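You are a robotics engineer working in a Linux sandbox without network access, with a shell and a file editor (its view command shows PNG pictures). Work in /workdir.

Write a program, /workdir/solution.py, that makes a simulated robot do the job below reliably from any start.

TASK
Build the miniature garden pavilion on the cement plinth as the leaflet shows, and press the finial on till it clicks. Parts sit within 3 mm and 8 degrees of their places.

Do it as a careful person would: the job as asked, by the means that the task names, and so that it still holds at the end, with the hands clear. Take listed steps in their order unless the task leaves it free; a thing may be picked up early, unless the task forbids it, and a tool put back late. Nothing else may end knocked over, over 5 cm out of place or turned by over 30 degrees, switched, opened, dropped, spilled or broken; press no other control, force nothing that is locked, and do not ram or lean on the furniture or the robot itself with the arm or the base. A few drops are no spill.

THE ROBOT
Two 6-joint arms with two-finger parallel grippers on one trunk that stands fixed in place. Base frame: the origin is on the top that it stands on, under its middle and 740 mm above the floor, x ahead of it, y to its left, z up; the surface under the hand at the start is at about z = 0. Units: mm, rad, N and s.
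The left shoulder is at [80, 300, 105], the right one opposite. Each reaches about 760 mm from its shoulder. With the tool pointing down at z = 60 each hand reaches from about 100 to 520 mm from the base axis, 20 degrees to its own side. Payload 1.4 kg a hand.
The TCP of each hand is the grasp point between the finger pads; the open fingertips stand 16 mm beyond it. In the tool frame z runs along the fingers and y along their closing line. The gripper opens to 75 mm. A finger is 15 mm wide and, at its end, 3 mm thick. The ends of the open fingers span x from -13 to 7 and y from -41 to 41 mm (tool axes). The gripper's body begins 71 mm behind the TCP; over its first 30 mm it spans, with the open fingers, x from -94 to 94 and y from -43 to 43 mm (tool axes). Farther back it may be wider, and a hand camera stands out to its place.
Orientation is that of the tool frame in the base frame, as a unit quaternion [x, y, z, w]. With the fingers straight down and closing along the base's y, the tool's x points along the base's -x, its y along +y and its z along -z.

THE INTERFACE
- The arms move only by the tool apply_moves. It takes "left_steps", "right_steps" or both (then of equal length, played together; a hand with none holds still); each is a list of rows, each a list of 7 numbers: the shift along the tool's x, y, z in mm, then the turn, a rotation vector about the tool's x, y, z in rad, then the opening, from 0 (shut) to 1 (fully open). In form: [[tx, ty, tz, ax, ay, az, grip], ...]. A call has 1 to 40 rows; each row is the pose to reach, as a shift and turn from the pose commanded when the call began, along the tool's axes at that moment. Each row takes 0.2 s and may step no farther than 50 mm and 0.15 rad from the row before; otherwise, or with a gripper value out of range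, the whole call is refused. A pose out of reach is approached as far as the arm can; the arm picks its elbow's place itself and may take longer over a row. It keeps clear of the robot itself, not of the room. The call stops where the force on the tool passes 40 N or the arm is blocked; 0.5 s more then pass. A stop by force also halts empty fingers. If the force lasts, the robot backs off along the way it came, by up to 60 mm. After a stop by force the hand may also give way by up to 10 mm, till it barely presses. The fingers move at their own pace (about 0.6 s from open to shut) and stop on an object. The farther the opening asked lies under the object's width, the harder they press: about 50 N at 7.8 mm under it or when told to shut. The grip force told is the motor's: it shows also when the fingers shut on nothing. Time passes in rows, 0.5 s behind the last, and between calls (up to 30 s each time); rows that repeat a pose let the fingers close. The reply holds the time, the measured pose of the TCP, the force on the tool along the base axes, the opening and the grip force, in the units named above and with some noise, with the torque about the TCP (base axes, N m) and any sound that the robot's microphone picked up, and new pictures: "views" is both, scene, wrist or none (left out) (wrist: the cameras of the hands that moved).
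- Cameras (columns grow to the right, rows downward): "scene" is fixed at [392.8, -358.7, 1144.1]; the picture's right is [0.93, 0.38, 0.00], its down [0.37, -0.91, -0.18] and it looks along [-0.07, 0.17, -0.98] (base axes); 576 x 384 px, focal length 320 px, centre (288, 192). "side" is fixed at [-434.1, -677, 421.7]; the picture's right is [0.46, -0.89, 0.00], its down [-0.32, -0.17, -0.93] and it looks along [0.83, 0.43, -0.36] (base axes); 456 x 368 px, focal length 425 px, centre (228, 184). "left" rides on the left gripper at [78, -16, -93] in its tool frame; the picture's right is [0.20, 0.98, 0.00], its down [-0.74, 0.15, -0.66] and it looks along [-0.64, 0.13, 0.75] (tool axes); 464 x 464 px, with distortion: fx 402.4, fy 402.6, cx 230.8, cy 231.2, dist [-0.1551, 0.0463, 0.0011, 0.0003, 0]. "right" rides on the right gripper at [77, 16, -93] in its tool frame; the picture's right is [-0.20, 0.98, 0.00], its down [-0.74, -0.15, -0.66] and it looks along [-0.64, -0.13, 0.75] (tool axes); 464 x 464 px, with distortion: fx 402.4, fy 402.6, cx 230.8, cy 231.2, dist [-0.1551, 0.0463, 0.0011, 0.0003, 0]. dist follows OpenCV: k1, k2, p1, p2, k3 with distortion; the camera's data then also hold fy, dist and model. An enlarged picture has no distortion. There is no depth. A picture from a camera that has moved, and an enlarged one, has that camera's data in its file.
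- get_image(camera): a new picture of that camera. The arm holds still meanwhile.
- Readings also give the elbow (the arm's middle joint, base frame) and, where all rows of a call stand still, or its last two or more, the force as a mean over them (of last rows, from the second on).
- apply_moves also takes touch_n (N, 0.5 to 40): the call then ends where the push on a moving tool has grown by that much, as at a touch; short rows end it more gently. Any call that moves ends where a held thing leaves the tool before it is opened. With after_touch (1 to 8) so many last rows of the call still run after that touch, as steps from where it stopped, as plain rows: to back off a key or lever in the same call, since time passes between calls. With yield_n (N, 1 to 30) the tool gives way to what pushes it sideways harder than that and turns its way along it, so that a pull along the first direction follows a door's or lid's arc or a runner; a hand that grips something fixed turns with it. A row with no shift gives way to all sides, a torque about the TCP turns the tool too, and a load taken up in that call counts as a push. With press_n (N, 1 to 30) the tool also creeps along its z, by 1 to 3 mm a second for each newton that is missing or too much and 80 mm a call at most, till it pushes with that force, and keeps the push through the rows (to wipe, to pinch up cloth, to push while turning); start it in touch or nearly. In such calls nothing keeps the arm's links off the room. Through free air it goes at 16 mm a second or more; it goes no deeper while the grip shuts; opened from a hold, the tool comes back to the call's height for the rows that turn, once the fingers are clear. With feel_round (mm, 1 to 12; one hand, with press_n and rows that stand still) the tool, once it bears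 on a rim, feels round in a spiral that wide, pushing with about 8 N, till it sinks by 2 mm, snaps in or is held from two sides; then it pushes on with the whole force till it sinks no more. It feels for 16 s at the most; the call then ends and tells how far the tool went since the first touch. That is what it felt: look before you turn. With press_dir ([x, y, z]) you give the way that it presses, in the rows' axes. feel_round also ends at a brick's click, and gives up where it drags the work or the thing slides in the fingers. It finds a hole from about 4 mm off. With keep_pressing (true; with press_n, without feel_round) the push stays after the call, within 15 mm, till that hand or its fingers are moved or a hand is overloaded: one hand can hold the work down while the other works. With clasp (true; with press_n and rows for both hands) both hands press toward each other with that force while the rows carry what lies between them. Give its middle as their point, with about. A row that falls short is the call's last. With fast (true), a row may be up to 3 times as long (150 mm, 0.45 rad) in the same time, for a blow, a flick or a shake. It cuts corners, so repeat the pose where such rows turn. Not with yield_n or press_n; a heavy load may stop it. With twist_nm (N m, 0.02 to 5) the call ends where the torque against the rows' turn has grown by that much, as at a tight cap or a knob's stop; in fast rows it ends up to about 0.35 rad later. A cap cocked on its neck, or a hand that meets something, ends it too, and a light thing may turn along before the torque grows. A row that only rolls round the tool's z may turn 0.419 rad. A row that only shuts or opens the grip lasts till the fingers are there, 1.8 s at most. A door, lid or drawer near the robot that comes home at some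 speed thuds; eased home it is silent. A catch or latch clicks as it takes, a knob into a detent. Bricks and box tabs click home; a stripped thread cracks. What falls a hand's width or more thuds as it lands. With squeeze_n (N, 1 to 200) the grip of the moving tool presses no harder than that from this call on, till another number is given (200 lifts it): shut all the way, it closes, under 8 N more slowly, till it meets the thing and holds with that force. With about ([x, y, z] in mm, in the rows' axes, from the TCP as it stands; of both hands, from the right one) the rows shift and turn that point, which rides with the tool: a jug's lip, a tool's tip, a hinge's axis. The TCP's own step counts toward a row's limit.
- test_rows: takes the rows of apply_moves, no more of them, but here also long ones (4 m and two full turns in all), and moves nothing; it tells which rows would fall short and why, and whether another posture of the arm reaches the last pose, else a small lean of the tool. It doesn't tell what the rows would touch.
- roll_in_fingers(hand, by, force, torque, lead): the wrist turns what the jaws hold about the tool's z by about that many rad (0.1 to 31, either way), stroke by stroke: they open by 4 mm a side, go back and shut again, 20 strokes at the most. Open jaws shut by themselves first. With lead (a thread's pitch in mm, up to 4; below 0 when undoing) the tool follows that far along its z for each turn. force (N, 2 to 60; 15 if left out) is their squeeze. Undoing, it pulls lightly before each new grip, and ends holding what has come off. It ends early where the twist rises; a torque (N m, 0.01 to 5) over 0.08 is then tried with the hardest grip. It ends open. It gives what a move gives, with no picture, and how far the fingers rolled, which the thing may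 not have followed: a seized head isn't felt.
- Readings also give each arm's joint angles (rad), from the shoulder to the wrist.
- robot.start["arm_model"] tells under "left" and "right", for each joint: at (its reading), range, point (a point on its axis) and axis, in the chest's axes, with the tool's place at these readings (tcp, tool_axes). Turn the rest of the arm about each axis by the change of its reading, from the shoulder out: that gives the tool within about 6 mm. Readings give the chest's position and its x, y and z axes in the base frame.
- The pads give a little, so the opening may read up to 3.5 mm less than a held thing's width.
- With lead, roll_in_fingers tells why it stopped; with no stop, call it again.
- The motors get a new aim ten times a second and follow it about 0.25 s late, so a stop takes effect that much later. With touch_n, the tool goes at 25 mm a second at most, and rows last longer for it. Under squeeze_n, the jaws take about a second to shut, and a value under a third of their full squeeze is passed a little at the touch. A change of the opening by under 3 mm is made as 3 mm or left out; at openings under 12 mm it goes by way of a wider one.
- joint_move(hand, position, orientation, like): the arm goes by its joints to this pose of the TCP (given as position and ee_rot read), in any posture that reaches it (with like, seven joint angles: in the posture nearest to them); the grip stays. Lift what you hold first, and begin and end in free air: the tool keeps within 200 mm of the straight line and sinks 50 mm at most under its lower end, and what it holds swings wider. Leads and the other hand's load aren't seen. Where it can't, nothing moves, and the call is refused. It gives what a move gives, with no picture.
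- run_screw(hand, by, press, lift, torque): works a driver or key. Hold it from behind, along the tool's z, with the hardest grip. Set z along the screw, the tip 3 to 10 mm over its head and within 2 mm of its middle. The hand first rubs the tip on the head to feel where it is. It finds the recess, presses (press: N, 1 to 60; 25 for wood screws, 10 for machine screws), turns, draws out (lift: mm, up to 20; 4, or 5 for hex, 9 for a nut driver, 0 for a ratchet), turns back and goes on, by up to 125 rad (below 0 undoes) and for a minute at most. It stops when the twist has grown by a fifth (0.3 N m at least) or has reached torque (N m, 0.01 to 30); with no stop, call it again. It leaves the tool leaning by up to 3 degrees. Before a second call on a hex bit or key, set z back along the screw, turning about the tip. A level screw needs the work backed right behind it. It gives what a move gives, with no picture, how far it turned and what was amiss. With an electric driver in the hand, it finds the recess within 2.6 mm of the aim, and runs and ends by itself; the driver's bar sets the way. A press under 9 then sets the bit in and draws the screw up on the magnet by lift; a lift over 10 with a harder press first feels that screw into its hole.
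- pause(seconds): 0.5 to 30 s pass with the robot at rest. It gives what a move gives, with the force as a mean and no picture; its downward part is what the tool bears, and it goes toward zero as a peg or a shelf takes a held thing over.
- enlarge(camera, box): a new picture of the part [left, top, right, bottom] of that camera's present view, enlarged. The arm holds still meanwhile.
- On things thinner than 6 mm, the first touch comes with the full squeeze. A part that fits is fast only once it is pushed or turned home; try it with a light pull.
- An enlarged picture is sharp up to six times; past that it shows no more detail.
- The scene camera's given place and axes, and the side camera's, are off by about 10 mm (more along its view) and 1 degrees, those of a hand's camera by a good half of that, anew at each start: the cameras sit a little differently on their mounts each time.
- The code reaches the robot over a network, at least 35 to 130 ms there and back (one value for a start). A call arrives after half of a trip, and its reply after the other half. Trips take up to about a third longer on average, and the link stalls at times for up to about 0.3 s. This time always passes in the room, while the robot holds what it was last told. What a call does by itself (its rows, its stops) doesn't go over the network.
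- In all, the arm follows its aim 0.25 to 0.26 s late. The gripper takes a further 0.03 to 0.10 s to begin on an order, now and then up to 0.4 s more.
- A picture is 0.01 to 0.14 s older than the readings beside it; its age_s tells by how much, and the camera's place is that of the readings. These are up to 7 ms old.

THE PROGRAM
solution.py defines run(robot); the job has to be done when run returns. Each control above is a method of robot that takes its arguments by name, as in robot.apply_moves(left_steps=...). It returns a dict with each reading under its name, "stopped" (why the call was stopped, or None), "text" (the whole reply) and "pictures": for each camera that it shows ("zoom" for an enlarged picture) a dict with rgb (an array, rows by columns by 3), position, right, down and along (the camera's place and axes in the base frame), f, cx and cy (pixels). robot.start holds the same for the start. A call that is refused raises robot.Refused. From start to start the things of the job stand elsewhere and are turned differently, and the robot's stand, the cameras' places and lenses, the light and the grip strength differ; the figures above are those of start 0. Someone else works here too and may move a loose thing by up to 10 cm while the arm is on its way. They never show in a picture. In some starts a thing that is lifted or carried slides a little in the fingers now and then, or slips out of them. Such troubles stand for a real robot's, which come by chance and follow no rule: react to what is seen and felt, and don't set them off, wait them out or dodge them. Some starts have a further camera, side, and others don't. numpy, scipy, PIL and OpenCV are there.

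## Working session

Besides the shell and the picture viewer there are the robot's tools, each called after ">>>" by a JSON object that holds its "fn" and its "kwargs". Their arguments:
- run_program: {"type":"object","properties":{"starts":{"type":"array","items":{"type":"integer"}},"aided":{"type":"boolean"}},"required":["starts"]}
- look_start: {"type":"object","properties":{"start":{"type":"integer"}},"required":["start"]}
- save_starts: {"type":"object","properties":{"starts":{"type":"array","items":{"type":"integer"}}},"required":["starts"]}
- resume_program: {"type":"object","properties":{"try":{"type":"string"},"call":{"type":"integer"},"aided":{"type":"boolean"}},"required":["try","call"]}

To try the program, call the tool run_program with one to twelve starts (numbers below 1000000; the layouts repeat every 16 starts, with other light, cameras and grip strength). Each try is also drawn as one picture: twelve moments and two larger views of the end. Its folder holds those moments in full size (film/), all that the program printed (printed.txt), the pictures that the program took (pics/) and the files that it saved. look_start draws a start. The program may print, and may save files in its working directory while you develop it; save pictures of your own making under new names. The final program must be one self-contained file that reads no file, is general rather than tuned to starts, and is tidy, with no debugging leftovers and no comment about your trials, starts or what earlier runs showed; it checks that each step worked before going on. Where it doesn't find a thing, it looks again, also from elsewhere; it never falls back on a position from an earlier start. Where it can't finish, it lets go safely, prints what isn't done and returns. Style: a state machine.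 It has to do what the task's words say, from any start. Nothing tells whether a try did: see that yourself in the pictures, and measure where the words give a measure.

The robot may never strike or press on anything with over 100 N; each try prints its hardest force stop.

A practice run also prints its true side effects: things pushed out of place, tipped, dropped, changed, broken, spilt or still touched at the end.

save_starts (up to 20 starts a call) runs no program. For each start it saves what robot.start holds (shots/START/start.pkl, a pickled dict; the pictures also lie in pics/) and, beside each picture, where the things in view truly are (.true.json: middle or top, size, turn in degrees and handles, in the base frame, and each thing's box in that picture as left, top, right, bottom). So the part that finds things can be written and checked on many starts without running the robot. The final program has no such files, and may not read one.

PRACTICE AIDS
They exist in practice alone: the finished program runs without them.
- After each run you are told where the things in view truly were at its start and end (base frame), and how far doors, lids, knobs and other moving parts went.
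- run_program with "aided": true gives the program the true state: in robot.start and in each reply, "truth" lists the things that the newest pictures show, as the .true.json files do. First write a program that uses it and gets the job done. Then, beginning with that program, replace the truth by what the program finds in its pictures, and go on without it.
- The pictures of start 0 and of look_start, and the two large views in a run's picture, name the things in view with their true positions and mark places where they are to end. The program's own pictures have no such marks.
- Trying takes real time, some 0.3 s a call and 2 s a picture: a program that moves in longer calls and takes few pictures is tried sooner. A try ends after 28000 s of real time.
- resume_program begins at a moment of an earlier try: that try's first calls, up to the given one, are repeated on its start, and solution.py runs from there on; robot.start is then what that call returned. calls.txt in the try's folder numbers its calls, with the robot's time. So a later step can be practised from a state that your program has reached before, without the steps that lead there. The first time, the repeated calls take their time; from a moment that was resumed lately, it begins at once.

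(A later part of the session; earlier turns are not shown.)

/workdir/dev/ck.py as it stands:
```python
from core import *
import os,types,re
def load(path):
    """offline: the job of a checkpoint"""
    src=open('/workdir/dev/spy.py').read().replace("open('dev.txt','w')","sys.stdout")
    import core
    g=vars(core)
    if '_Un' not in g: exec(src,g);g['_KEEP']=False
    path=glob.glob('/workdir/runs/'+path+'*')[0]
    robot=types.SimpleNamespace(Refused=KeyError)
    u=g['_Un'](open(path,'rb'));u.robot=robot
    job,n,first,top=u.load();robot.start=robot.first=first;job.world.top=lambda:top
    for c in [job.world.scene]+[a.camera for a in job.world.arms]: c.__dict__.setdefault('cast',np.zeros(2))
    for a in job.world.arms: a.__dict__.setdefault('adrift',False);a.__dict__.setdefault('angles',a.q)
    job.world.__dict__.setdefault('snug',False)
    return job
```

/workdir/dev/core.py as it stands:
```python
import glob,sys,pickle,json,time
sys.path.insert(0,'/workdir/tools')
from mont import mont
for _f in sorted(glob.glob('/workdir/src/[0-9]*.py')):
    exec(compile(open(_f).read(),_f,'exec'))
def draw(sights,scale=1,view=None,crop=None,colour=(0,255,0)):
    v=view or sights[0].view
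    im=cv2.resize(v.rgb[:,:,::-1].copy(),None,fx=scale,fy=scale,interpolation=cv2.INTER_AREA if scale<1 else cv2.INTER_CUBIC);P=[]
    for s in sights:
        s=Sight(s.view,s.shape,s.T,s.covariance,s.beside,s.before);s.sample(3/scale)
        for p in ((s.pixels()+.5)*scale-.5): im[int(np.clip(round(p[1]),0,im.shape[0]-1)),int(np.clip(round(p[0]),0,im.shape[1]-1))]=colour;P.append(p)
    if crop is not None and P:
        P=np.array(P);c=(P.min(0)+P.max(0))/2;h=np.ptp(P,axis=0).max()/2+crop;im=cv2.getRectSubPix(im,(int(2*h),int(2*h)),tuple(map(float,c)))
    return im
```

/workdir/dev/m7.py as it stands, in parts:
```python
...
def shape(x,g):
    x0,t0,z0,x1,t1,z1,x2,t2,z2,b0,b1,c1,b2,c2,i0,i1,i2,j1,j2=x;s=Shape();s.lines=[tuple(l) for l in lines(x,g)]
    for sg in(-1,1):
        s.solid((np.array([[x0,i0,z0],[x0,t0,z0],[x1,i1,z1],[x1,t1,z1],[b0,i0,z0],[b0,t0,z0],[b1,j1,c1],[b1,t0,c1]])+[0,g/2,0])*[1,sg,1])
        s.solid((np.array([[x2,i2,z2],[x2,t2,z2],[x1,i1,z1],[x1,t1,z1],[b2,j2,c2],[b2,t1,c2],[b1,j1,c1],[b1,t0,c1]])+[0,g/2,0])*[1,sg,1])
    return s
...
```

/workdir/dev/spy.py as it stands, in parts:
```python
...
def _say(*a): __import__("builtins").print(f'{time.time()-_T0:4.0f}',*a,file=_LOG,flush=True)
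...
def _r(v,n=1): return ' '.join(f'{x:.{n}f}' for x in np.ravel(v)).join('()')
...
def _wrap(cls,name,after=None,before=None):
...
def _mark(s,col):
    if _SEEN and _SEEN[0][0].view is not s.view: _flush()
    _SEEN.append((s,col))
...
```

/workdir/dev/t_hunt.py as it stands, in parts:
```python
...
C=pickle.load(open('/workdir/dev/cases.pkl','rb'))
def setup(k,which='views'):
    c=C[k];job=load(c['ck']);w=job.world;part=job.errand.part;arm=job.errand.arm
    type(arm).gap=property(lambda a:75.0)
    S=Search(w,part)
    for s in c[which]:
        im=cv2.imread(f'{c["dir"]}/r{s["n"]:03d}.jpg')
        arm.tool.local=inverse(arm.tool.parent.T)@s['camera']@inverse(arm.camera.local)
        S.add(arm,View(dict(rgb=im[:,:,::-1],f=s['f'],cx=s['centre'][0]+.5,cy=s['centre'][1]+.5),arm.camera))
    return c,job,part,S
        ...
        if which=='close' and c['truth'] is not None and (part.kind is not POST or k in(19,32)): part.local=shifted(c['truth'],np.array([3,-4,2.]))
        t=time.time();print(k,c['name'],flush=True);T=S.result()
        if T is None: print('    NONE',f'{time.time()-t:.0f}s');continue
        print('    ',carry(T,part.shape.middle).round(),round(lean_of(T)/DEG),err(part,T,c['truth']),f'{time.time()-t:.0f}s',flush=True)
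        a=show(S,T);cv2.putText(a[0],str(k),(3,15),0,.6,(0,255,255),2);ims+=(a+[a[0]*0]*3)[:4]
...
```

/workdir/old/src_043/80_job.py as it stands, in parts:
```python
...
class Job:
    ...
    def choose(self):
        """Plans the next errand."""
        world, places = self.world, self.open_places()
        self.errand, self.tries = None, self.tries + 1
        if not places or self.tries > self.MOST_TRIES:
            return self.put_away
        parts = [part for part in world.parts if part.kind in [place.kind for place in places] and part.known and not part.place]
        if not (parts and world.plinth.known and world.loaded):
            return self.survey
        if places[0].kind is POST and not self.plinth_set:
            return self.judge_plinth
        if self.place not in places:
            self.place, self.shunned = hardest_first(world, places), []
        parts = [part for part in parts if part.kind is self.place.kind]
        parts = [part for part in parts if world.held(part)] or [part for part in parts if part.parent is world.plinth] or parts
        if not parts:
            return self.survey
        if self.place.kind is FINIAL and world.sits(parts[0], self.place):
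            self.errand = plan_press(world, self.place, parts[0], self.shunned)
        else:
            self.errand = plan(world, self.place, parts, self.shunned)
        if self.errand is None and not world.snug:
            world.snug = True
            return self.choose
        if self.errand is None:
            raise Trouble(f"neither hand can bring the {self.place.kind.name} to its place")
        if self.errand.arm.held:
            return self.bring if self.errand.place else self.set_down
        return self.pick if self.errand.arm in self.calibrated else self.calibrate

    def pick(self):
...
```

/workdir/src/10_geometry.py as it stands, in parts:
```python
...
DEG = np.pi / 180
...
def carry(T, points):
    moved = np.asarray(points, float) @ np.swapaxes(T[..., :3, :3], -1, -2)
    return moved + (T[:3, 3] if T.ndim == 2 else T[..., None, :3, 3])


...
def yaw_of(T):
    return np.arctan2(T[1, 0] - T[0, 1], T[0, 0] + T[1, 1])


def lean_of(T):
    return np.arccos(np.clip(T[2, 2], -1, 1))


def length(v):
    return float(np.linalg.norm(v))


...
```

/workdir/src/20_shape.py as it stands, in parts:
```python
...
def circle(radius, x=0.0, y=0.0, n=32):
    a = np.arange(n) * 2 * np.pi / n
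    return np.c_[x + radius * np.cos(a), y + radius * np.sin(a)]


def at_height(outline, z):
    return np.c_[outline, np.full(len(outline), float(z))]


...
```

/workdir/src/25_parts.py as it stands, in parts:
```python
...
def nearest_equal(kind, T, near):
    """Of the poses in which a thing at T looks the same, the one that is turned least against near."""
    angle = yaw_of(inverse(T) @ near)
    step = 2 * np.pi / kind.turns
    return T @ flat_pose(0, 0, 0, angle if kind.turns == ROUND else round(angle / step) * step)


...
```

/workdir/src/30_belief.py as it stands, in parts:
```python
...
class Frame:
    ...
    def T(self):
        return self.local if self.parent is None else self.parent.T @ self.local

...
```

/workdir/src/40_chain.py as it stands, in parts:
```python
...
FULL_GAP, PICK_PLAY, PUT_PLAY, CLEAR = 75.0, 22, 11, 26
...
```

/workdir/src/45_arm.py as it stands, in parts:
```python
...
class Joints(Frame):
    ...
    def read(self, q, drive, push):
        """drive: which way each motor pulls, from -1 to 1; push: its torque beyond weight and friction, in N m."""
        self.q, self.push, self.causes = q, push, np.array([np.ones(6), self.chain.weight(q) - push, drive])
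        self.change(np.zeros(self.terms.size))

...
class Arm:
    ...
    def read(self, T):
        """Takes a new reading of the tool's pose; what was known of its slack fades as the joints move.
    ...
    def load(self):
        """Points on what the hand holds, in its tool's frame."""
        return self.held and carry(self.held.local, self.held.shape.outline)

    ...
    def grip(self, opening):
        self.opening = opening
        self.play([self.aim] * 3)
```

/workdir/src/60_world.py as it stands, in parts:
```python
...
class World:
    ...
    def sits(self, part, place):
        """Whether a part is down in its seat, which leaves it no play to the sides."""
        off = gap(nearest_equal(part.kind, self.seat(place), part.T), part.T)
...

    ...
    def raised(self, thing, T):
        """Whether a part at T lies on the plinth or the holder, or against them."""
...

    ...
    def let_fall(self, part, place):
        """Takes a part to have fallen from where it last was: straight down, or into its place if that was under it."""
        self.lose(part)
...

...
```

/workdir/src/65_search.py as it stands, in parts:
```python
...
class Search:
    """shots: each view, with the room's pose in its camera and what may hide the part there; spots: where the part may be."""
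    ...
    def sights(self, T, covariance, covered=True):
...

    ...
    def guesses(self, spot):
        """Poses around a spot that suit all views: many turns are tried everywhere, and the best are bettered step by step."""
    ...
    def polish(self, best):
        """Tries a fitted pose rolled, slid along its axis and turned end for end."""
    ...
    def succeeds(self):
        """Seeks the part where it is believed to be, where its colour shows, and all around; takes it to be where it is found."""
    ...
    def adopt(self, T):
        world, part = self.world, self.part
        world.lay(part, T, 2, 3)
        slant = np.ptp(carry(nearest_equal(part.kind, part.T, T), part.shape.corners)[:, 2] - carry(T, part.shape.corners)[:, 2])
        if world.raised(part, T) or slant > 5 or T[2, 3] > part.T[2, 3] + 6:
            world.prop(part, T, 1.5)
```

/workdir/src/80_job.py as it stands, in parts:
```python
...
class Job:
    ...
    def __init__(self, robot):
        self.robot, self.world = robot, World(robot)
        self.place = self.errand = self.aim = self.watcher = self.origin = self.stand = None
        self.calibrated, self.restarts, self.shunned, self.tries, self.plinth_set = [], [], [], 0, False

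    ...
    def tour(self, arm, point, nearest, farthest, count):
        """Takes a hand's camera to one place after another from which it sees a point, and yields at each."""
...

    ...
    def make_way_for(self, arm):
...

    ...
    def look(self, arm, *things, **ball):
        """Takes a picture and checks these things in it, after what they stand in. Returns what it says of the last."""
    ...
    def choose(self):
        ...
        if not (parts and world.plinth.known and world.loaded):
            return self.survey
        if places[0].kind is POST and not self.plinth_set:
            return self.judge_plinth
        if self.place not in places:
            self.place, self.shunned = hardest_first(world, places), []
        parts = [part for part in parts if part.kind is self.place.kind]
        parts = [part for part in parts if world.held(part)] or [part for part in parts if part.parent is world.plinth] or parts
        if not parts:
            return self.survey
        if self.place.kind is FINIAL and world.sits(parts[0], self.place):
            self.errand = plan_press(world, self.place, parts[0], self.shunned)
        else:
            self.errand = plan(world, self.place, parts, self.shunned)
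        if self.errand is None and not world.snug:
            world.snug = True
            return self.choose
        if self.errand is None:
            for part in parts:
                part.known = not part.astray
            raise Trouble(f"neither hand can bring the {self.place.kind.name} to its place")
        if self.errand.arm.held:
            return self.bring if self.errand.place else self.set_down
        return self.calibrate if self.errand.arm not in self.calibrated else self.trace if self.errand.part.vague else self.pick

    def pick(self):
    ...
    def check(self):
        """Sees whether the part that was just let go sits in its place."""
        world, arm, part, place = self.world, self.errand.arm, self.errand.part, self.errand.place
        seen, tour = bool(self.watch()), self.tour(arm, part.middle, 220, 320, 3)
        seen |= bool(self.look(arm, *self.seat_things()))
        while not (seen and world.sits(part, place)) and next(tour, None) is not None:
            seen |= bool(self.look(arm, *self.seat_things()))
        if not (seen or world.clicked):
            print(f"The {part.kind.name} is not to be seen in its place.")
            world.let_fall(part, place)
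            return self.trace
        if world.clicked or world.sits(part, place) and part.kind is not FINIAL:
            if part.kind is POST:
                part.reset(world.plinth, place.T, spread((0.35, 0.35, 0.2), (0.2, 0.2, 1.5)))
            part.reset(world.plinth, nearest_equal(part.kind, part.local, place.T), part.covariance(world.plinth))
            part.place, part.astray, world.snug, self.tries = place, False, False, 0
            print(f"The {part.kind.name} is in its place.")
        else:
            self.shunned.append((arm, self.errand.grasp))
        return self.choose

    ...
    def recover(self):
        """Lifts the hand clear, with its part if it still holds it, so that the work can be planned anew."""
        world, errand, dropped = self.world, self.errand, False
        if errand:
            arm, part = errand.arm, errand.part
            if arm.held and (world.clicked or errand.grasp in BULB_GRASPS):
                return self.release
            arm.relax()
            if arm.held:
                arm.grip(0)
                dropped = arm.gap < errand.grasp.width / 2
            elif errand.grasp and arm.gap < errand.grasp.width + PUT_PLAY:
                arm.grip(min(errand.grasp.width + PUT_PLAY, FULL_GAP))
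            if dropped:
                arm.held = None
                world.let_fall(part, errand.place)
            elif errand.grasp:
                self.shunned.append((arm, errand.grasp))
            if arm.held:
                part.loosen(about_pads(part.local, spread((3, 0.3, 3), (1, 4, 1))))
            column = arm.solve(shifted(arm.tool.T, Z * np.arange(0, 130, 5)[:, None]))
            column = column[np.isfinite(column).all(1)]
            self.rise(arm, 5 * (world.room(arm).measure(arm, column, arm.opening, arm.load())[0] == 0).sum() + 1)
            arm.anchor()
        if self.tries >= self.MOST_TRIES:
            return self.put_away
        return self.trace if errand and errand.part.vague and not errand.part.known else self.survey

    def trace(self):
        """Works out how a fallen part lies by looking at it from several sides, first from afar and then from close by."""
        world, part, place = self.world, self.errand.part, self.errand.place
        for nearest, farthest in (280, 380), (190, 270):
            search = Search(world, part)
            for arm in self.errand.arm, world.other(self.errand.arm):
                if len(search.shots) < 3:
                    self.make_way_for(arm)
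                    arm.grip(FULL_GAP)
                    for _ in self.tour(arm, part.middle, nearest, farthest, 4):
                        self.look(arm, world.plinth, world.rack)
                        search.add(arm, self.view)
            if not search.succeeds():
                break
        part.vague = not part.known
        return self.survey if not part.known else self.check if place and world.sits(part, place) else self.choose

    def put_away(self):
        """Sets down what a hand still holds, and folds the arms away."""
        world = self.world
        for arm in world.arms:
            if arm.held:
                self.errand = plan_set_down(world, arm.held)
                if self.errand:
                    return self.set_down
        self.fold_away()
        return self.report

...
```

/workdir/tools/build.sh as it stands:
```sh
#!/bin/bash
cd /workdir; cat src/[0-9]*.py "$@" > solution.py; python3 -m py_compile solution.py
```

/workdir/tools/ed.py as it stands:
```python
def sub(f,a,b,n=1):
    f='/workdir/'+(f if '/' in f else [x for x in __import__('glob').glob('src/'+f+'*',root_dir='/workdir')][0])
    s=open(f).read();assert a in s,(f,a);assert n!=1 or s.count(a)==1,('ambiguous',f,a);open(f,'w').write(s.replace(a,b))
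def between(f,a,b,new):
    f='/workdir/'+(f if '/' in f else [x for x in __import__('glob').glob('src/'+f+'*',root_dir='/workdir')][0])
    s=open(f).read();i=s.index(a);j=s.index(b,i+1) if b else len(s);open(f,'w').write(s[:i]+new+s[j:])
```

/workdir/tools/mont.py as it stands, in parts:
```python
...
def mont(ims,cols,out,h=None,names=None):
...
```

```bash
cd /workdir; PYTHONPATH=tools python3 - <<'EOF'
from ed import *
between('80','    def trace(self):','    def put_away(self):','''    def trace(self):
        """Works out how a fallen part lies by looking at it from several sides, first from afar and then from close by."""
        world, part = self.world, self.stray
        arms = sorted(world.arms, key=lambda arm: length(part.middle - arm.chain.base) - 300 * (arm in self.calibrated))
        for nearest, farthest in (280, 380), (190, 270):
            search = Search(world, part)
            for arm in arms:
                if len(search.shots) < 3 and not arm.held:
                    self.make_way_for(arm)
                    arm.grip(FULL_GAP)
                    for _ in self.tour(arm, part.middle, nearest, farthest, 4):
                        self.look(arm, world.plinth, world.rack)
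                        search.add(arm, self.view)
            if not search.succeeds():
                break
        part.vague = not part.known
        if self.errand and self.errand.place and world.sits(part, self.errand.place):
            return self.check
        return self.choose if part.known else self.survey

''')
sub('80','''        return self.calibrate if self.errand.arm not in self.calibrated else self.trace if self.errand.part.vague else self.pick
''','''        return self.pick if self.errand.arm in self.calibrated else self.calibrate
''')
sub('80','''        if not parts:
            return self.survey
''','''        self.stray = next((part for part in parts if part.vague), None)
        if self.stray or not parts:
            return self.trace if parts else self.survey
''')
sub('80','''        return self.trace if errand and errand.part.vague and not errand.part.known else self.survey
''','''        self.stray = errand and errand.part
        return self.trace if self.stray and self.stray.vague else self.survey
''')
sub('80','''            world.let_fall(part, place)
            return self.trace''','''            self.stray = part
            world.let_fall(part, place)
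            return self.trace''')
sub('80','self.watcher = self.origin','self.watcher = self.stray = self.origin')
sub('65','''        slant = np.ptp(carry(nearest_equal(part.kind, part.T, T), part.shape.corners)[:, 2] - carry(T, part.shape.corners)[:, 2])
        if world.raised(part, T) or slant > 5 or T[2, 3] > part.T[2, 3] + 6:
''','''        off_flat = carry(T, part.shape.corners) - carry(nearest_equal(part.kind, part.T, T), part.shape.corners)
        if world.raised(part, T) or off_flat[:, 2].max() > 5:
''')
EOF
sed -i "/^_wrap(World,'reversals'/d; /^_wrap(Job,'examine'/d" dev/spy.py
cat >> dev/spy.py <<'EOF'
_wrap(Search,'polish',lambda s,r,c,b:_say(f'     polish {b[0]:.0f}/{b[1]:.2f} > {r[0]:.0f}/{r[1]:.2f}',_r(carry(r[2],s.part.shape.middle))))
def _sought(s,r,c):
    p=s.part;_say('   search',p.kind.name,r,'views',[v.n for v,_,_ in s.shots],_r(p.middle),f'yaw {yaw_of(p.T)/DEG:.0f} lean {lean_of(p.T)/DEG:.0f}','astray' if p.astray else '')
    if r:
        for g in s.sights(p.T,np.eye(6)): _mark(g,(0,255,255))
_wrap(Search,'succeeds',_sought)
EOF
cd dev; python3 - <<'EOF'
s=open('t_hunt.py').read()
s=s.replace("T=S.result()","T=part.T if S.succeeds() else None").replace("round(lean_of(T)/DEG),","round(lean_of(T)/DEG),'astray'*part.astray,S.last,")
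s=s.replace("def setup","_p=Search.polish\ndef pol(s,b):\n    r=_p(s,b);s.last=f'{r[1]:.2f}';return r\nSearch.polish=pol\ndef setup")
s=s.replace("    type(arm).gap","    import io;core._LOG=io.StringIO();core._mark=lambda *a:0\n    type(arm).gap")
open('t_hunt.py','w').write(s)
EOF
export OMP_NUM_THREADS=1 OPENBLAS_NUM_THREADS=1
(timeout 570 python3 t_hunt.py views ha 9 13 19 43 46 26 31 42 47 1 24 3 40 33 23 > ha.txt 2>&1 &  timeout 570 python3 t_hunt.py close hb $(seq 19 50) > hb.txt 2>&1; wait); cat ha.txt hb.txt | tr -s ' ' | awk '/^[0-9]/{printf "\n%s",$0;next}{printf " |%s",$0}'
```

```text
9 grooved post | [206. 199. 63.] 167 astray 0.58 err 17 mm 167 deg 8s
13 grooved post | [168. -38. 8.] 90 0.79 err 164 mm 91 deg 20s
19 grooved post | [161. 70. 56.] 0 astray 0.73 err 4 mm 6 deg 9s
43 grooved post | [158. 59. 57.] 13 astray 0.55 43s
46 grooved post | [199. 38. 59.] 24 astray 0.75 err 73 mm 24 deg 9s
26 finial | [ 413. -156. 7.] 97 0.59 15s
31 grooved post | [143. -78. 8.] 90 0.70 err 116 mm 94 deg 15s
42 grooved post | [161. 80. 56.] 13 astray 0.82 err 51 mm 13 deg 9s
47 miniature table | [ 434. -234. 34.] 108 astray 0.64 24s
1 grooved post | [167. 242. 8.] 90 0.78 err 66 mm 90 deg 13s
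24 grooved post | [146. -22. 21.] 107 astray 0.80 err 170 mm 108 deg 17s
3 large roof | [ 373. -192. 151.] 5 astray 0.88 err 0 mm 0 deg 9s
40 large roof | [ 523. -424. 35.] 3 astray 0.86 err 1 mm 0 deg 10s
33 beam frame | [439. -99. 23.] 14 astray 0.77 err 1 mm 0 deg 14s
23 step block | NONE 98s
19 grooved post | [161. 70. 56.] 0 astray 0.88 err 3 mm 6 deg 7s
20 large roof | [ 175. -125. 53.] 5 astray 0.83 err 1 mm 0 deg 8s
21 large roof | [ 174. -127. 55.] 8 astray 0.85 err 1 mm 0 deg 7s
22 large roof | [ 193. -131. 58.] 12 astray 0.73 err 1 mm 0 deg 8s
25 miniature table | [ 219. -414. 14.] 79 0.79 err 0 mm 1 deg 6s
27 step block | [368. 214. 10.] 0 0.75 err 1 mm 0 deg 6s
28 large roof | [463. -20. 32.] 0 0.85 err 0 mm 0 deg 7s
29 miniature table | [ 202. -261. 18.] 180 0.85 err 0 mm 1 deg 5s
30 miniature table | [ 390. -203. 43.] 77 astray 0.73 err 2 mm 3 deg 6s
32 grooved post | [199. -13. 38.] 107 astray 0.85 err 1 mm 1 deg 8s
33 beam frame | [439. -99. 23.] 14 astray 0.81 err 0 mm 0 deg 10s
35 miniature table | [491. 181. 41.] 67 astray 0.79 err 1 mm 1 deg 6s
37 step block | [ 384. -174. 10.] 0 0.77 err 1 mm 0 deg 5s
38 miniature table | [ 281. -261. 14.] 79 0.81 err 2 mm 2 deg 6s
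39 beam frame | [452. 62. 6.] 0 0.86 err 0 mm 0 deg 9s
40 large roof | [ 522. -424. 35.] 3 astray 0.79 err 0 mm 0 deg 8s
41 finial | [ 262. -630. 7.] 97 0.56 err 1 mm 2 deg 12s
42 grooved post | [161. 79. 57.] 12 astray 0.82 err 51 mm 12 deg 7s
44 step block | [ 297. -256. 10.] 0 0.73 err 0 mm 0 deg 5s
45 miniature table | [ 221. -212. 14.] 79 0.79 err 1 mm 1 deg 5s
47 miniature table | [ 434. -234. 34.] 108 astray 0.68 26s
48 beam frame | [438. -38. 6.] 0 0.81 err 0 mm 0 deg 10s
49 large roof | [ 546. -279. 32.] 0 0.85 err 0 mm 0 deg 9s
50 finial | [ 317. -325. 7.] 97 0.60 err 1 mm 2 deg 6s
```

```bash
cd /workdir; PYTHONPATH=tools python3 - <<'EOF'
from ed import *
between('65','        here, tried = self.part.middle, []','    def adopt(self, T):','''        here, tried, merit = self.part.middle, [], 0
        spots = sorted((spot for spot in self.spots if length(spot - here) < 230), key=lambda spot: length(spot - here))
        around = here + at_height(np.vstack([circle(55, n=6), circle(105, n=11)]), 0)
        for spot in [here, *spots, *around] * (len(self.shots) > 1):
            if merit < 0.66 and all(length((spot - other)[:2]) > self.SPAN * 0.7 for other in tried):
                tried.append(spot)
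                best = max(map(self.fit, self.guesses(spot)), key=itemgetter(0))
                best = self.polish(best) if best[1] > 0.4 else best
                if best[1] > merit:
                    _, merit, T = best
        if merit > 0.53:
            self.adopt(T)
        return merit > 0.53

''')
EOF
cd dev; sed -i "s/s.last=f'{r\[1\]:.2f}'/s.last=getattr(s,'last','')+f' {r[1]:.2f}'/" t_hunt.py
export OMP_NUM_THREADS=1 OPENBLAS_NUM_THREADS=1
(timeout 570 python3 t_hunt.py views ha 9 43 26 47 > ha.txt 2>&1 &  timeout 570 python3 t_hunt.py views hb 41 50 32 30 > hb.txt 2>&1; wait); cat ha.txt hb.txt | tr -s ' ' | awk '/^[0-9]/{printf "\n%s",$0;next}{printf " |%s",$0}'; python3 - <<'EOF'
import pickle,cv2,sys
sys.path.insert(0,'/workdir/tools')
from mont import mont
C=pickle.load(open('cases.pkl','rb'));c=C[23]
mont([cv2.imread(f'{c["dir"]}/r{s["n"]:03d}.jpg') for s in c['views']],4,'/workdir/view/m.png',380)
EOF
```

```text
9 grooved post | [203. 112. 27.] 90 astray 0.58 0.56 0.73 err 106 mm 90 deg 68s
43 grooved post | [164. 61. 56.] 12 astray 0.55 0.78 70s
26 finial | [ 413. -156. 7.] 97 0.46 0.59 0.48 0.47 0.55 88s
47 miniature table | [ 434. -234. 34.] 108 astray 0.64 0.63 0.42 77s
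41 finial | [ 263. -631. 7.] 97 0.61 0.47 0.47 err 1 mm 3 deg 102s
50 finial | [ 318. -326. 7.] 97 0.57 0.44 0.44 0.43 err 2 mm 0 deg 91s
32 grooved post | [199. -14. 38.] 107 astray 0.68 err 1 mm 1 deg 16s
30 miniature table | [ 389. -203. 43.] 76 astray 0.68 err 2 mm 3 deg 7s
```

View /workdir/view/m.png

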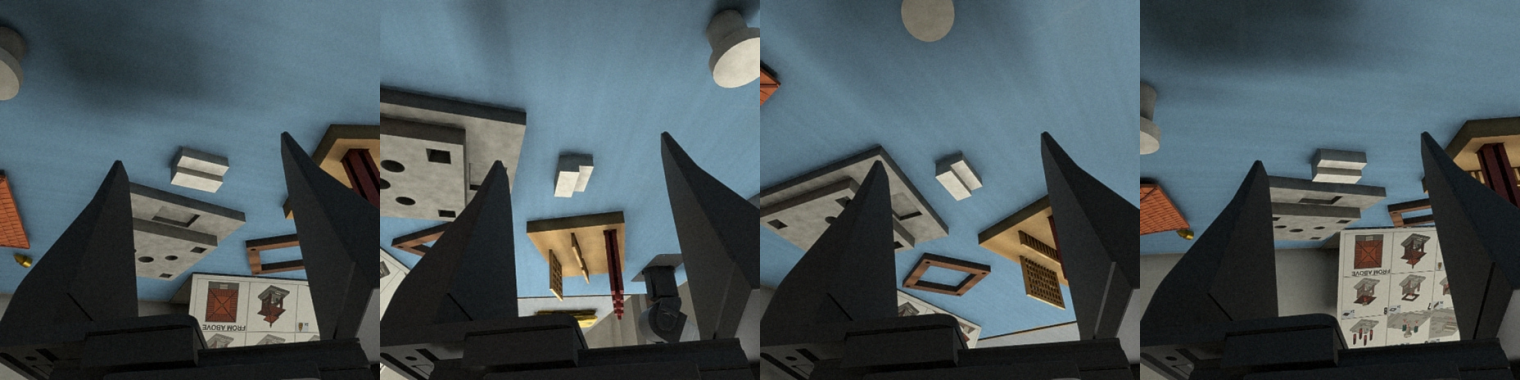

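```bash
cd /workdir; cat dev/p44.py; cat > dev/p56.py <<'EOF'


# ---- development only: stops once two more parts are placed ----
_choose=Job.choose
def _limited(s):
    n=sum(p.place is not None for p in s.world.parts);_limited.n0=getattr(_limited,'n0',n)
    return s.put_away if n>=_limited.n0+2 else _choose(s)
_limited.__name__='choose';Job.choose=_limited
EOF
echo /workdir/runs/055_start172/ck0431_recover.pkl /workdir/runs/055_start174/ck0203_recover.pkl /workdir/runs/055_start170/ck0705_recover.pkl > resume.txt; tools/build.sh dev/spy.py dev/p56.py
```

```text
def _probe(job):
    for p in job.world.parts:
        if p.fallen: p.vague=True
    job.tries=0
    return job.choose
_check=Job.check
def _c2(s):
    r=_check(s)
    return s.put_away if s.errand.part.place else r
_c2.__name__='check';Job.check=_c2
```

>>> {"fn": "resume_program", "kwargs": {"try": "055_start174", "call": 203}}

```text
start 174: the program ran to its end; ended at 707 s after 493 calls; force stops 0; side effects: none; picture: runs/056_start174/film.png
truly, at the start (base frame, mm): cement plinth middle [469.0, -163.0, 15.0], turned 6.0 degrees; step block middle [303.0, -31.0, 10.0], turned -43.0 degrees; miniature table middle [312.0, -281.0, 19.0], turned 58.0 degrees; drum stool middle [230.0, -381.0, 13.0], turned 0.0 degrees; drum stool middle [347.0, -437.0, 13.0], turned 9.0 degrees; grooved post middle [141.0, 237.0, 56.0], turned -83.0 degrees; grooved post middle [149.0, 178.0, 56.0], turned -83.0 degrees; grooved post middle [156.0, 118.0, 56.0], turned -83.0 degrees; grooved post middle [163.0, 59.0, 56.0], turned -83.0 degrees; low railing middle [195.0, 209.0, 22.0], turned -83.0 degrees; low railing middle [209.0, 99.0, 22.0], turned -83.0 degrees; lattice screen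 middle [244.0, 159.0, 41.0], turned -83.0 degrees; beam frame middle [414.0, 139.0, 6.0], turned 70.0 degrees; large roof middle [562.0, -413.0, 32.0], turned -51.0 degrees; small roof middle [252.0, -134.0, 25.0], turned 5.0 degrees; leaflet middle [625.0, 294.0, 133.0], turned -93.0 degrees
truly, at the end (base frame, mm): cement plinth middle [470.0, -162.0, 15.0], turned -12.0 degrees; step block middle [456.0, -232.0, 17.0], turned -12.0 degrees; miniature table middle [475.0, -144.0, 37.0], turned -135.0 degrees; drum stool middle [442.0, -155.0, 31.0], turned 48.0 degrees; drum stool middle [499.0, -168.0, 31.0], turned 124.0 degrees; grooved post middle [141.0, 237.0, 56.0], turned -83.0 degrees; grooved post middle [149.0, 178.0, 56.0], turned -83.0 degrees; grooved post middle [156.0, 118.0, 56.0], turned -83.0 degrees; grooved post middle [533.0, -110.0, 68.0], turned 168.0 degrees; low railing middle [195.0, 209.0, 22.0], turned -83.0 degrees; low railing middle [208.0, 99.0, 22.0], turned -83.0 degrees; lattice screen middle [243.0, 159.0, 41.0], turned -83.0 degrees; beam frame middle [414.0, 139.0, 6.0], turned 70.0 degrees; large roof middle [562.0, -413.0, 32.0], turned -51.0 degrees; small roof middle [252.0, -134.0, 25.0], turned 5.0 degrees
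The miniature table is in its place.
The grooved post is in its place.
Not put in place: grooved post, grooved post, grooved post, lattice screen, low railing, low railing, beam frame, large roof, small roof, finial
```

>>> {"fn": "resume_program", "kwargs": {"try": "055_start172", "call": 431}}

```text
start 172: the program ran to its end; ended at 1160 s after 291 calls; force stops 0; side effects: none; picture: runs/057_start172/film.png
truly, at the start (base frame, mm): cement plinth middle [406.0, -209.0, 15.0], turned -4.0 degrees; step block middle [255.0, -486.0, 10.0], turned 60.0 degrees; miniature table middle [272.0, -254.0, 19.0], turned -131.0 degrees; drum stool middle [168.0, -619.0, 13.0], turned -43.0 degrees; grooved post middle [150.0, 130.0, 56.0], turned -80.0 degrees; grooved post middle [160.0, 71.0, 56.0], turned -80.0 degrees; grooved post middle [171.0, 12.0, 56.0], turned -80.0 degrees; grooved post middle [181.0, -47.0, 56.0], turned -80.0 degrees; low railing middle [205.0, 105.0, 22.0], turned -80.0 degrees; low railing middle [224.0, -4.0, 22.0], turned -80.0 degrees; lattice screen middle [256.0, 58.0, 41.0], turned -80.0 degrees; beam frame middle [434.0, 105.0, 6.0], turned -68.0 degrees; large roof middle [417.0, -410.0, 32.0], turned -88.0 degrees; small roof middle [621.0, -477.0, 25.0], turned -15.0 degrees; finial middle [173.0, -530.0, 7.0], turned -74.0 degrees; leaflet middle [638.0, 151.0, 133.0], turned -86.0 degrees
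truly, at the end (base frame, mm): cement plinth middle [406.0, -209.0, 15.0], turned -4.0 degrees; step block middle [401.0, -280.0, 17.0], turned -5.0 degrees; miniature table middle [407.0, -190.0, 37.0], turned -131.0 degrees; drum stool middle [435.0, -211.0, 31.0], turned 82.0 degrees; drum stool middle [377.0, -206.0, 31.0], turned -94.0 degrees; grooved post middle [149.0, 94.0, 61.0], turned -46.0 degrees; grooved post middle [162.0, 62.0, 56.0], turned -80.0 degrees; grooved post middle [461.0, -148.0, 68.0], turned 176.0 degrees; grooved post middle [453.0, -248.0, 68.0], turned 176.0 degrees; low railing middle [205.0, 105.0, 22.0], turned -80.0 degrees; low railing middle [224.0, -4.0, 22.0], turned -80.0 degrees; lattice screen middle [256.0, 58.0, 41.0], turned -80.0 degrees; beam frame middle [434.0, 105.0, 6.0], turned -68.0 degrees; large roof middle [417.0, -410.0, 32.0], turned -88.0 degrees; small roof middle [621.0, -477.0, 25.0], turned -15.0 degrees; finial middle [173.0, -530.0, 7.0], turned -74.0 degrees
pick: the grooved post is not where it was
choose: neither hand can bring the grooved post to its place
pick: the grooved post is not where it was
Not found: grooved post
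choose: neither hand can bring the grooved post to its place
pick: the grooved post is not where it was
Not put in place: grooved post, grooved post, lattice screen, low railing, low railing, beam frame, large roof, small roof, finial
```

>>> {"fn": "resume_program", "kwargs": {"try": "055_start170", "call": 705}}

```text
start 170: the program ran to its end; ended at 1358 s after 594 calls; force stops 0; side effects: none; picture: runs/058_start170/film.png
truly, at the start (base frame, mm): cement plinth middle [495.0, 204.0, 15.0], turned 179.0 degrees; step block middle [286.0, 204.0, 10.0], turned -126.0 degrees; miniature table middle [368.0, 269.0, 19.0], turned 80.0 degrees; drum stool middle [210.0, 125.0, 13.0], turned -75.0 degrees; drum stool middle [198.0, -138.0, 13.0], turned -96.0 degrees; grooved post middle [165.0, 543.0, 56.0], turned -97.0 degrees; grooved post middle [158.0, 483.0, 56.0], turned -97.0 degrees; grooved post middle [151.0, 424.0, 56.0], turned -97.0 degrees; grooved post middle [144.0, 364.0, 56.0], turned -97.0 degrees; low railing middle [211.0, 502.0, 22.0], turned -97.0 degrees; low railing middle [198.0, 393.0, 22.0], turned -97.0 degrees; lattice screen middle [246.0, 443.0, 41.0], turned -97.0 degrees; beam frame middle [369.0, 429.0, 6.0], turned -17.0 degrees; large roof middle [466.0, -31.0, 32.0], turned 32.0 degrees; small roof middle [122.0, 142.0, 25.0], turned -148.0 degrees; finial middle [310.0, 75.0, 7.0], turned -40.0 degrees
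truly, at the end (base frame, mm): cement plinth middle [469.0, 207.0, 15.0], turned -174.0 degrees; step block middle [461.0, 278.0, 17.0], turned -174.0 degrees; miniature table middle [471.0, 187.0, 37.0], turned 167.0 degrees; drum stool middle [497.0, 208.0, 31.0], turned -118.0 degrees; drum stool middle [440.0, 203.0, 31.0], turned -5.0 degrees; grooved post middle [526.0, 147.0, 68.0], turned -174.0 degrees; grooved post middle [515.0, 247.0, 68.0], turned -174.0 degrees; grooved post middle [426.0, 136.0, 68.0], turned -84.0 degrees; grooved post middle [143.0, 356.0, 56.0], turned -97.0 degrees; low railing middle [211.0, 503.0, 22.0], turned -97.0 degrees; low railing middle [198.0, 393.0, 22.0], turned -97.0 degrees; lattice screen middle [246.0, 443.0, 41.0], turned -97.0 degrees; beam frame middle [369.0, 429.0, 6.0], turned -17.0 degrees; large roof middle [466.0, -31.0, 32.0], turned 32.0 degrees; small roof middle [122.0, 142.0, 25.0], turned -148.0 degrees; finial middle [310.0, 75.0, 7.0], turned -40.0 degrees
pick: the grooved post is not where it was
pick: the grooved post is not where it was
The grooved post is in its place.
choose: neither hand can bring the grooved post to its place
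choose: neither hand can bring the grooved post to its place
choose: neither hand can bring the grooved post to its place
choose: neither hand can bring the grooved post to its place
choose: neither hand can bring the grooved post to its place
choose: neither hand can bring the grooved post to its place
choose: neither hand can bring the grooved post to its place
choose: neither hand can bring the grooved post to its place
choose: neither hand can bring the grooved post to its place
choose: neither hand can bring the grooved post to its place
Not put in place: grooved post, lattice screen, low railing, low railing, beam frame, large roof, small roof, finial
```

```bash
cd /workdir; grep -v "picture moved\| plinth m\|holder m\|leaflet\|roof m\|frame m\|finial\|runup" runs/057_start172/dev.txt | cut -c1-170 | head -70; echo ======; grep -v "picture moved\| plinth m\|holder m\|leaflet\|roof m\|frame m\|finial\|runup" runs/058_start170/dev.txt | cut -c1-170 | grep -v "post m0\|stool\|table m\|step b" | head -90
```

```text
 200 [recover] t=561 call=431 rss 105
 200   grip 0 0.0
 201 [trace] t=566 call=434 rss 167
 202   grip 75.0 74.7
 216      polish 75/0.43 > 75/0.43 (146.6 106.2 37.9)
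 223      polish 31/0.40 > 89/0.56 (150.0 97.9 54.8)
 230      polish 26/0.42 > 80/0.44 (154.1 96.1 51.3)
 259      polish 132/0.43 > 221/0.54 (158.9 56.6 68.4)
 269      polish 208/0.55 > 343/0.82 (163.8 60.5 56.6)
 269    search grooved post True views [171, 172, 173, 174] (163.8 60.5 56.6) yaw 101 lean 12 astray
 275   grip 75.0 74.7
 290      polish 192/0.46 > 234/0.52 (164.5 53.5 62.2)
 323      polish 150/0.40 > 364/0.79 (163.3 61.7 56.2)
 323    search grooved post True views [175, 176, 177, 178] (163.3 61.7 56.2) yaw -79 lean 12 astray
 323 [choose] t=623 call=452 rss 271
 332   errand grooved post right tilt 10 hold (0.0 0.0 76.0) cost 7.6 drop 0 place (-50.0 50.0 18.0)
 332 [pick] t=623 call=461 rss 271
 332   grip 38 37.7
 334 >> pick: the grooved post is not where it was
 334 [recover] t=658 call=464 rss 271
 335 [trace] t=661 call=466 rss 271
 335   grip 75.0 74.7
 354      polish 246/0.72 > 255/0.70 (163.6 61.6 56.0)
 354    search grooved post True views [180, 181, 182, 183] (163.6 61.6 56.0) yaw -170 lean 12 astray
 357   grip 75.0 74.7
 385      polish 50/0.45 > 103/0.57 (150.1 99.2 55.2)
 464    search grooved post True views [184, 185, 186, 187] (150.1 99.2 55.2) yaw 55 lean 136 astray
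 464 [choose] t=701 call=484 rss 271
 465 [choose] t=701 call=484 rss 271
 466 >> choose: neither hand can bring the grooved post to its place
 466 [recover] t=701 call=484 rss 271
 466 [survey] t=701 call=484 rss 271
 482     v189 grooved post m0.69 n92 s0 (0.1 -0.2 0.2 -0.9 0.5 -0.6)
 482     v189 grooved post False m0.18 n64 (0.86 0.74)
 483    find grooved post False  
 493     v192 grooved post False m0.27 n61 (0.87 0.66)
 493    find grooved post False  
 503     v195 grooved post False m0.22 n57 (0.87 0.68)
 504    find grooved post False  
 515     v198 grooved post False m0.16 n64 (0.86 0.77)
 516    find grooved post False  
 517 [sweep] t=791 call=533 rss 429
 521    find grooved post False  
 525    find grooved post False  
 526    find grooved post False  
 528    find grooved post False  
 530    find grooved post False  
 535     v205 grooved post False m0.20 n113 (0.67 0.54)
 535     v205 grooved post m0.54 n162 s6 (-2.6 4.4 5.6 9.1 -4.2 0.2)
 535    find grooved post True (143.8 69.9 73.8) yaw -35 lean 10
 535 [choose] t=838 call=548 rss 429
 537 [calibrate] t=838 call=548 rss 429
 538   grip 75.0 75.1
 541     v206 fingers m0.85 n227 s7 (0.2 -0.6 -0.8 -0.6 -0.3 -0.0)
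 544     v207 fingers m0.79 n227 s1 (-0.0 -0.0 -0.1 -0.1 -0.1 -0.1)
 546     v208 fingers m0.89 n227 s0 (-0.0 0.0 0.0 -0.0 -0.0 -0.0)
 546     v208 plinth None m0.61 n23 (0.00 0.00)
 548     v209 fingers m0.89 n227 s0 (-0.0 -0.0 0.0 -0.0 -0.0 -0.0)
 549   grip 40 40.0
 551     v210 fingers m0.90 n236 s0 (0.0 -0.0 -0.0 -0.0 -0.0 -0.0)
 552     v211 fingers m0.84 n236 s0 (0.0 -0.0 -0.0 -0.0 -0.0 -0.0)
 554     v212 fingers m0.84 n236 s0 (0.0 -0.0 -0.0 -0.0 -0.0 -0.0)
 554   offsets (-0.39 0.56 0.26 -0.47 0.91 -0.71 0.00 0.04 0.03 0.34 0.42 0.24 -0.06 -0.05 -0.03 -0.05 -0.12 -0.07) stand (1.9 -1.9 -0.1 0.1 -1.1 0.0) hand (0.1 0.4 -1.0 
 554 [choose] t=877 call=564 rss 429
 556   errand grooved post left tilt 60 hold (0.0 0.0 76.0) cost 14.2 drop 0 place (-50.0 50.0 18.0)
 556 [pick] t=877 call=564 rss 429
 557   grip 25 25.2
 559 >> pick: the grooved post is not where it was
 559 [recover] t=885 call=567 rss 429
 559   grip 27 28.1
======
 232 [recover] t=724 call=705 rss 104
 233   grip 0 0.0
 234 [trace] t=729 call=708 rss 168
 234   grip 75.0 75.0
 236   grip 75.0 75.0
 247      polish 49/0.84 > 50/0.92 (125.8 398.5 46.6)
 247    search grooved post True views [175, 176] (125.8 398.5 46.6) yaw -173 lean 3 astray
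 251   grip 75.0 75.0
 251   grip 75.0 75.0
 251    search grooved post False views [] (125.8 398.5 46.6) yaw -173 lean 3 astray
 251 [choose] t=761 call=718 rss 201
 255   errand grooved post left tilt 10 hold (0.0 0.0 76.0) cost 9.4 drop 0 place (50.0 50.0 18.0)
 255 [pick] t=761 call=737 rss 214
 255   grip 38 38.0
 258     v177 grooved post False m0.40 n91 (0.41 0.90)
 258 >> pick: the grooved post is not where it was
 258 [recover] t=770 call=740 rss 214
 259 [trace] t=774 call=742 rss 214
 259   grip 75.0 75.0
 261   grip 75.0 75.0
 278      polish 78/0.52 > 83/0.52 (134.8 387.4 61.6)
 287      polish 59/0.51 > 68/0.51 (128.3 387.9 54.6)
 311      polish 78/0.44 > 104/0.54 (135.2 382.1 59.7)
 336      polish 273/0.67 > 273/0.67 (131.9 351.7 57.6)
 336    search grooved post True views [178, 179, 180, 181] (131.9 351.7 57.6) yaw 172 lean 14 astray
 344   grip 75.0 75.0
 345   grip 75.0 75.0
 345    search grooved post False views [] (131.9 351.7 57.6) yaw 172 lean 14 astray
 345 [choose] t=836 call=756 rss 264
 350   errand grooved post left tilt -10 hold (0.0 0.0 76.0) cost 13.8 drop 0 place (50.0 50.0 18.0)
 350 [pick] t=836 call=769 rss 264
 350   grip 38 38.0
 353     v182 grooved post False m0.34 n68 (0.47 0.81)
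 353 >> pick: the grooved post is not where it was
 353 [recover] t=846 call=772 rss 264
 354 [trace] t=850 call=774 rss 264
 354   grip 75.0 75.0
 356   grip 75.0 75.0
 373      polish 67/0.55 > 67/0.55 (128.7 368.5 55.5)
 384      polish 68/0.55 > 68/0.55 (128.9 367.9 56.5)
 401      polish 84/0.59 > 123/0.77 (135.2 396.6 50.3)
 401    search grooved post True views [183, 184, 185, 186] (135.2 396.6 50.3) yaw -96 lean 46 astray
 409   grip 75.0 75.0
 409   grip 75.0 75.0
 409    search grooved post False views [] (135.2 396.6 50.3) yaw -96 lean 46 astray
 409 [choose] t=911 call=788 rss 264
 416   errand grooved post left tilt -60 hold (0.0 0.0 76.0) cost 16.0 drop 0 place (50.0 50.0 18.0)
 416 [pick] t=911 call=805 rss 264
 417   grip 38 38.0
 423   grip 0 15.2
 426 [bring] t=935 call=816 rss 264
 439   watcher (-304 -119 41) own (-6 47 133)
 454   dip ->sink call=839 (0.3 0.7 -4.5 -0.1 0.4 -0.2) F(-0.2 -0.7 1.3) 
 457   sink ->release call=842 (-0.8 0.3 -11.2 0.1 0.5 0.1) F(-0.1 1.8 2.3) 
 458   grip 27 27.1
 458 [check] t=979 call=845 rss 264
 460 >> The grooved post is in its place.
 460   checked (0.0 0.0 0.0 0.0 0.0 0.0) at (418.8 143.4 68.0)
 460 [choose] t=979 call=847 rss 264
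 461 [choose] t=979 call=847 rss 264
 462 >> choose: neither hand can bring the grooved post to its place
 462 [recover] t=979 call=847 rss 264
 462 [survey] t=979 call=847 rss 264
 475    find grooved post False  
 483    find grooved post False  
 491    find grooved post False  
 501 [choose] t=1029 call=897 rss 442
 502 >> choose: neither hand can bring the grooved post to its place
 502 [recover] t=1029 call=897 rss 442
 502 [survey] t=1029 call=897 rss 442
 513    find grooved post False  
 520    find grooved post False  
 528    find grooved post False  
 536 [choose] t=1070 call=947 rss 458
 537 >> choose: neither hand can bring the grooved post to its place
 537 [recover] t=1070 call=947 rss 458
 537 [survey] t=1070 call=947 rss 458
 546    find grooved post False  
 554    find grooved post False  
 562    find grooved post False  
 572 [choose] t=1110 call=997 rss 458
 573 >> choose: neither hand can bring the grooved post to its place
 573 [recover] t=1110 call=997 rss 458
 573 [survey] t=1110 call=997 rss 458
 582    find grooved post False  
 589    find grooved post False  
 596    find grooved post False  
 604 [choose] t=1150 call=1047 rss 458
 604 >> choose: neither hand can bring the grooved post to its place
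 604 [recover] t=1150 call=1047 rss 458
```

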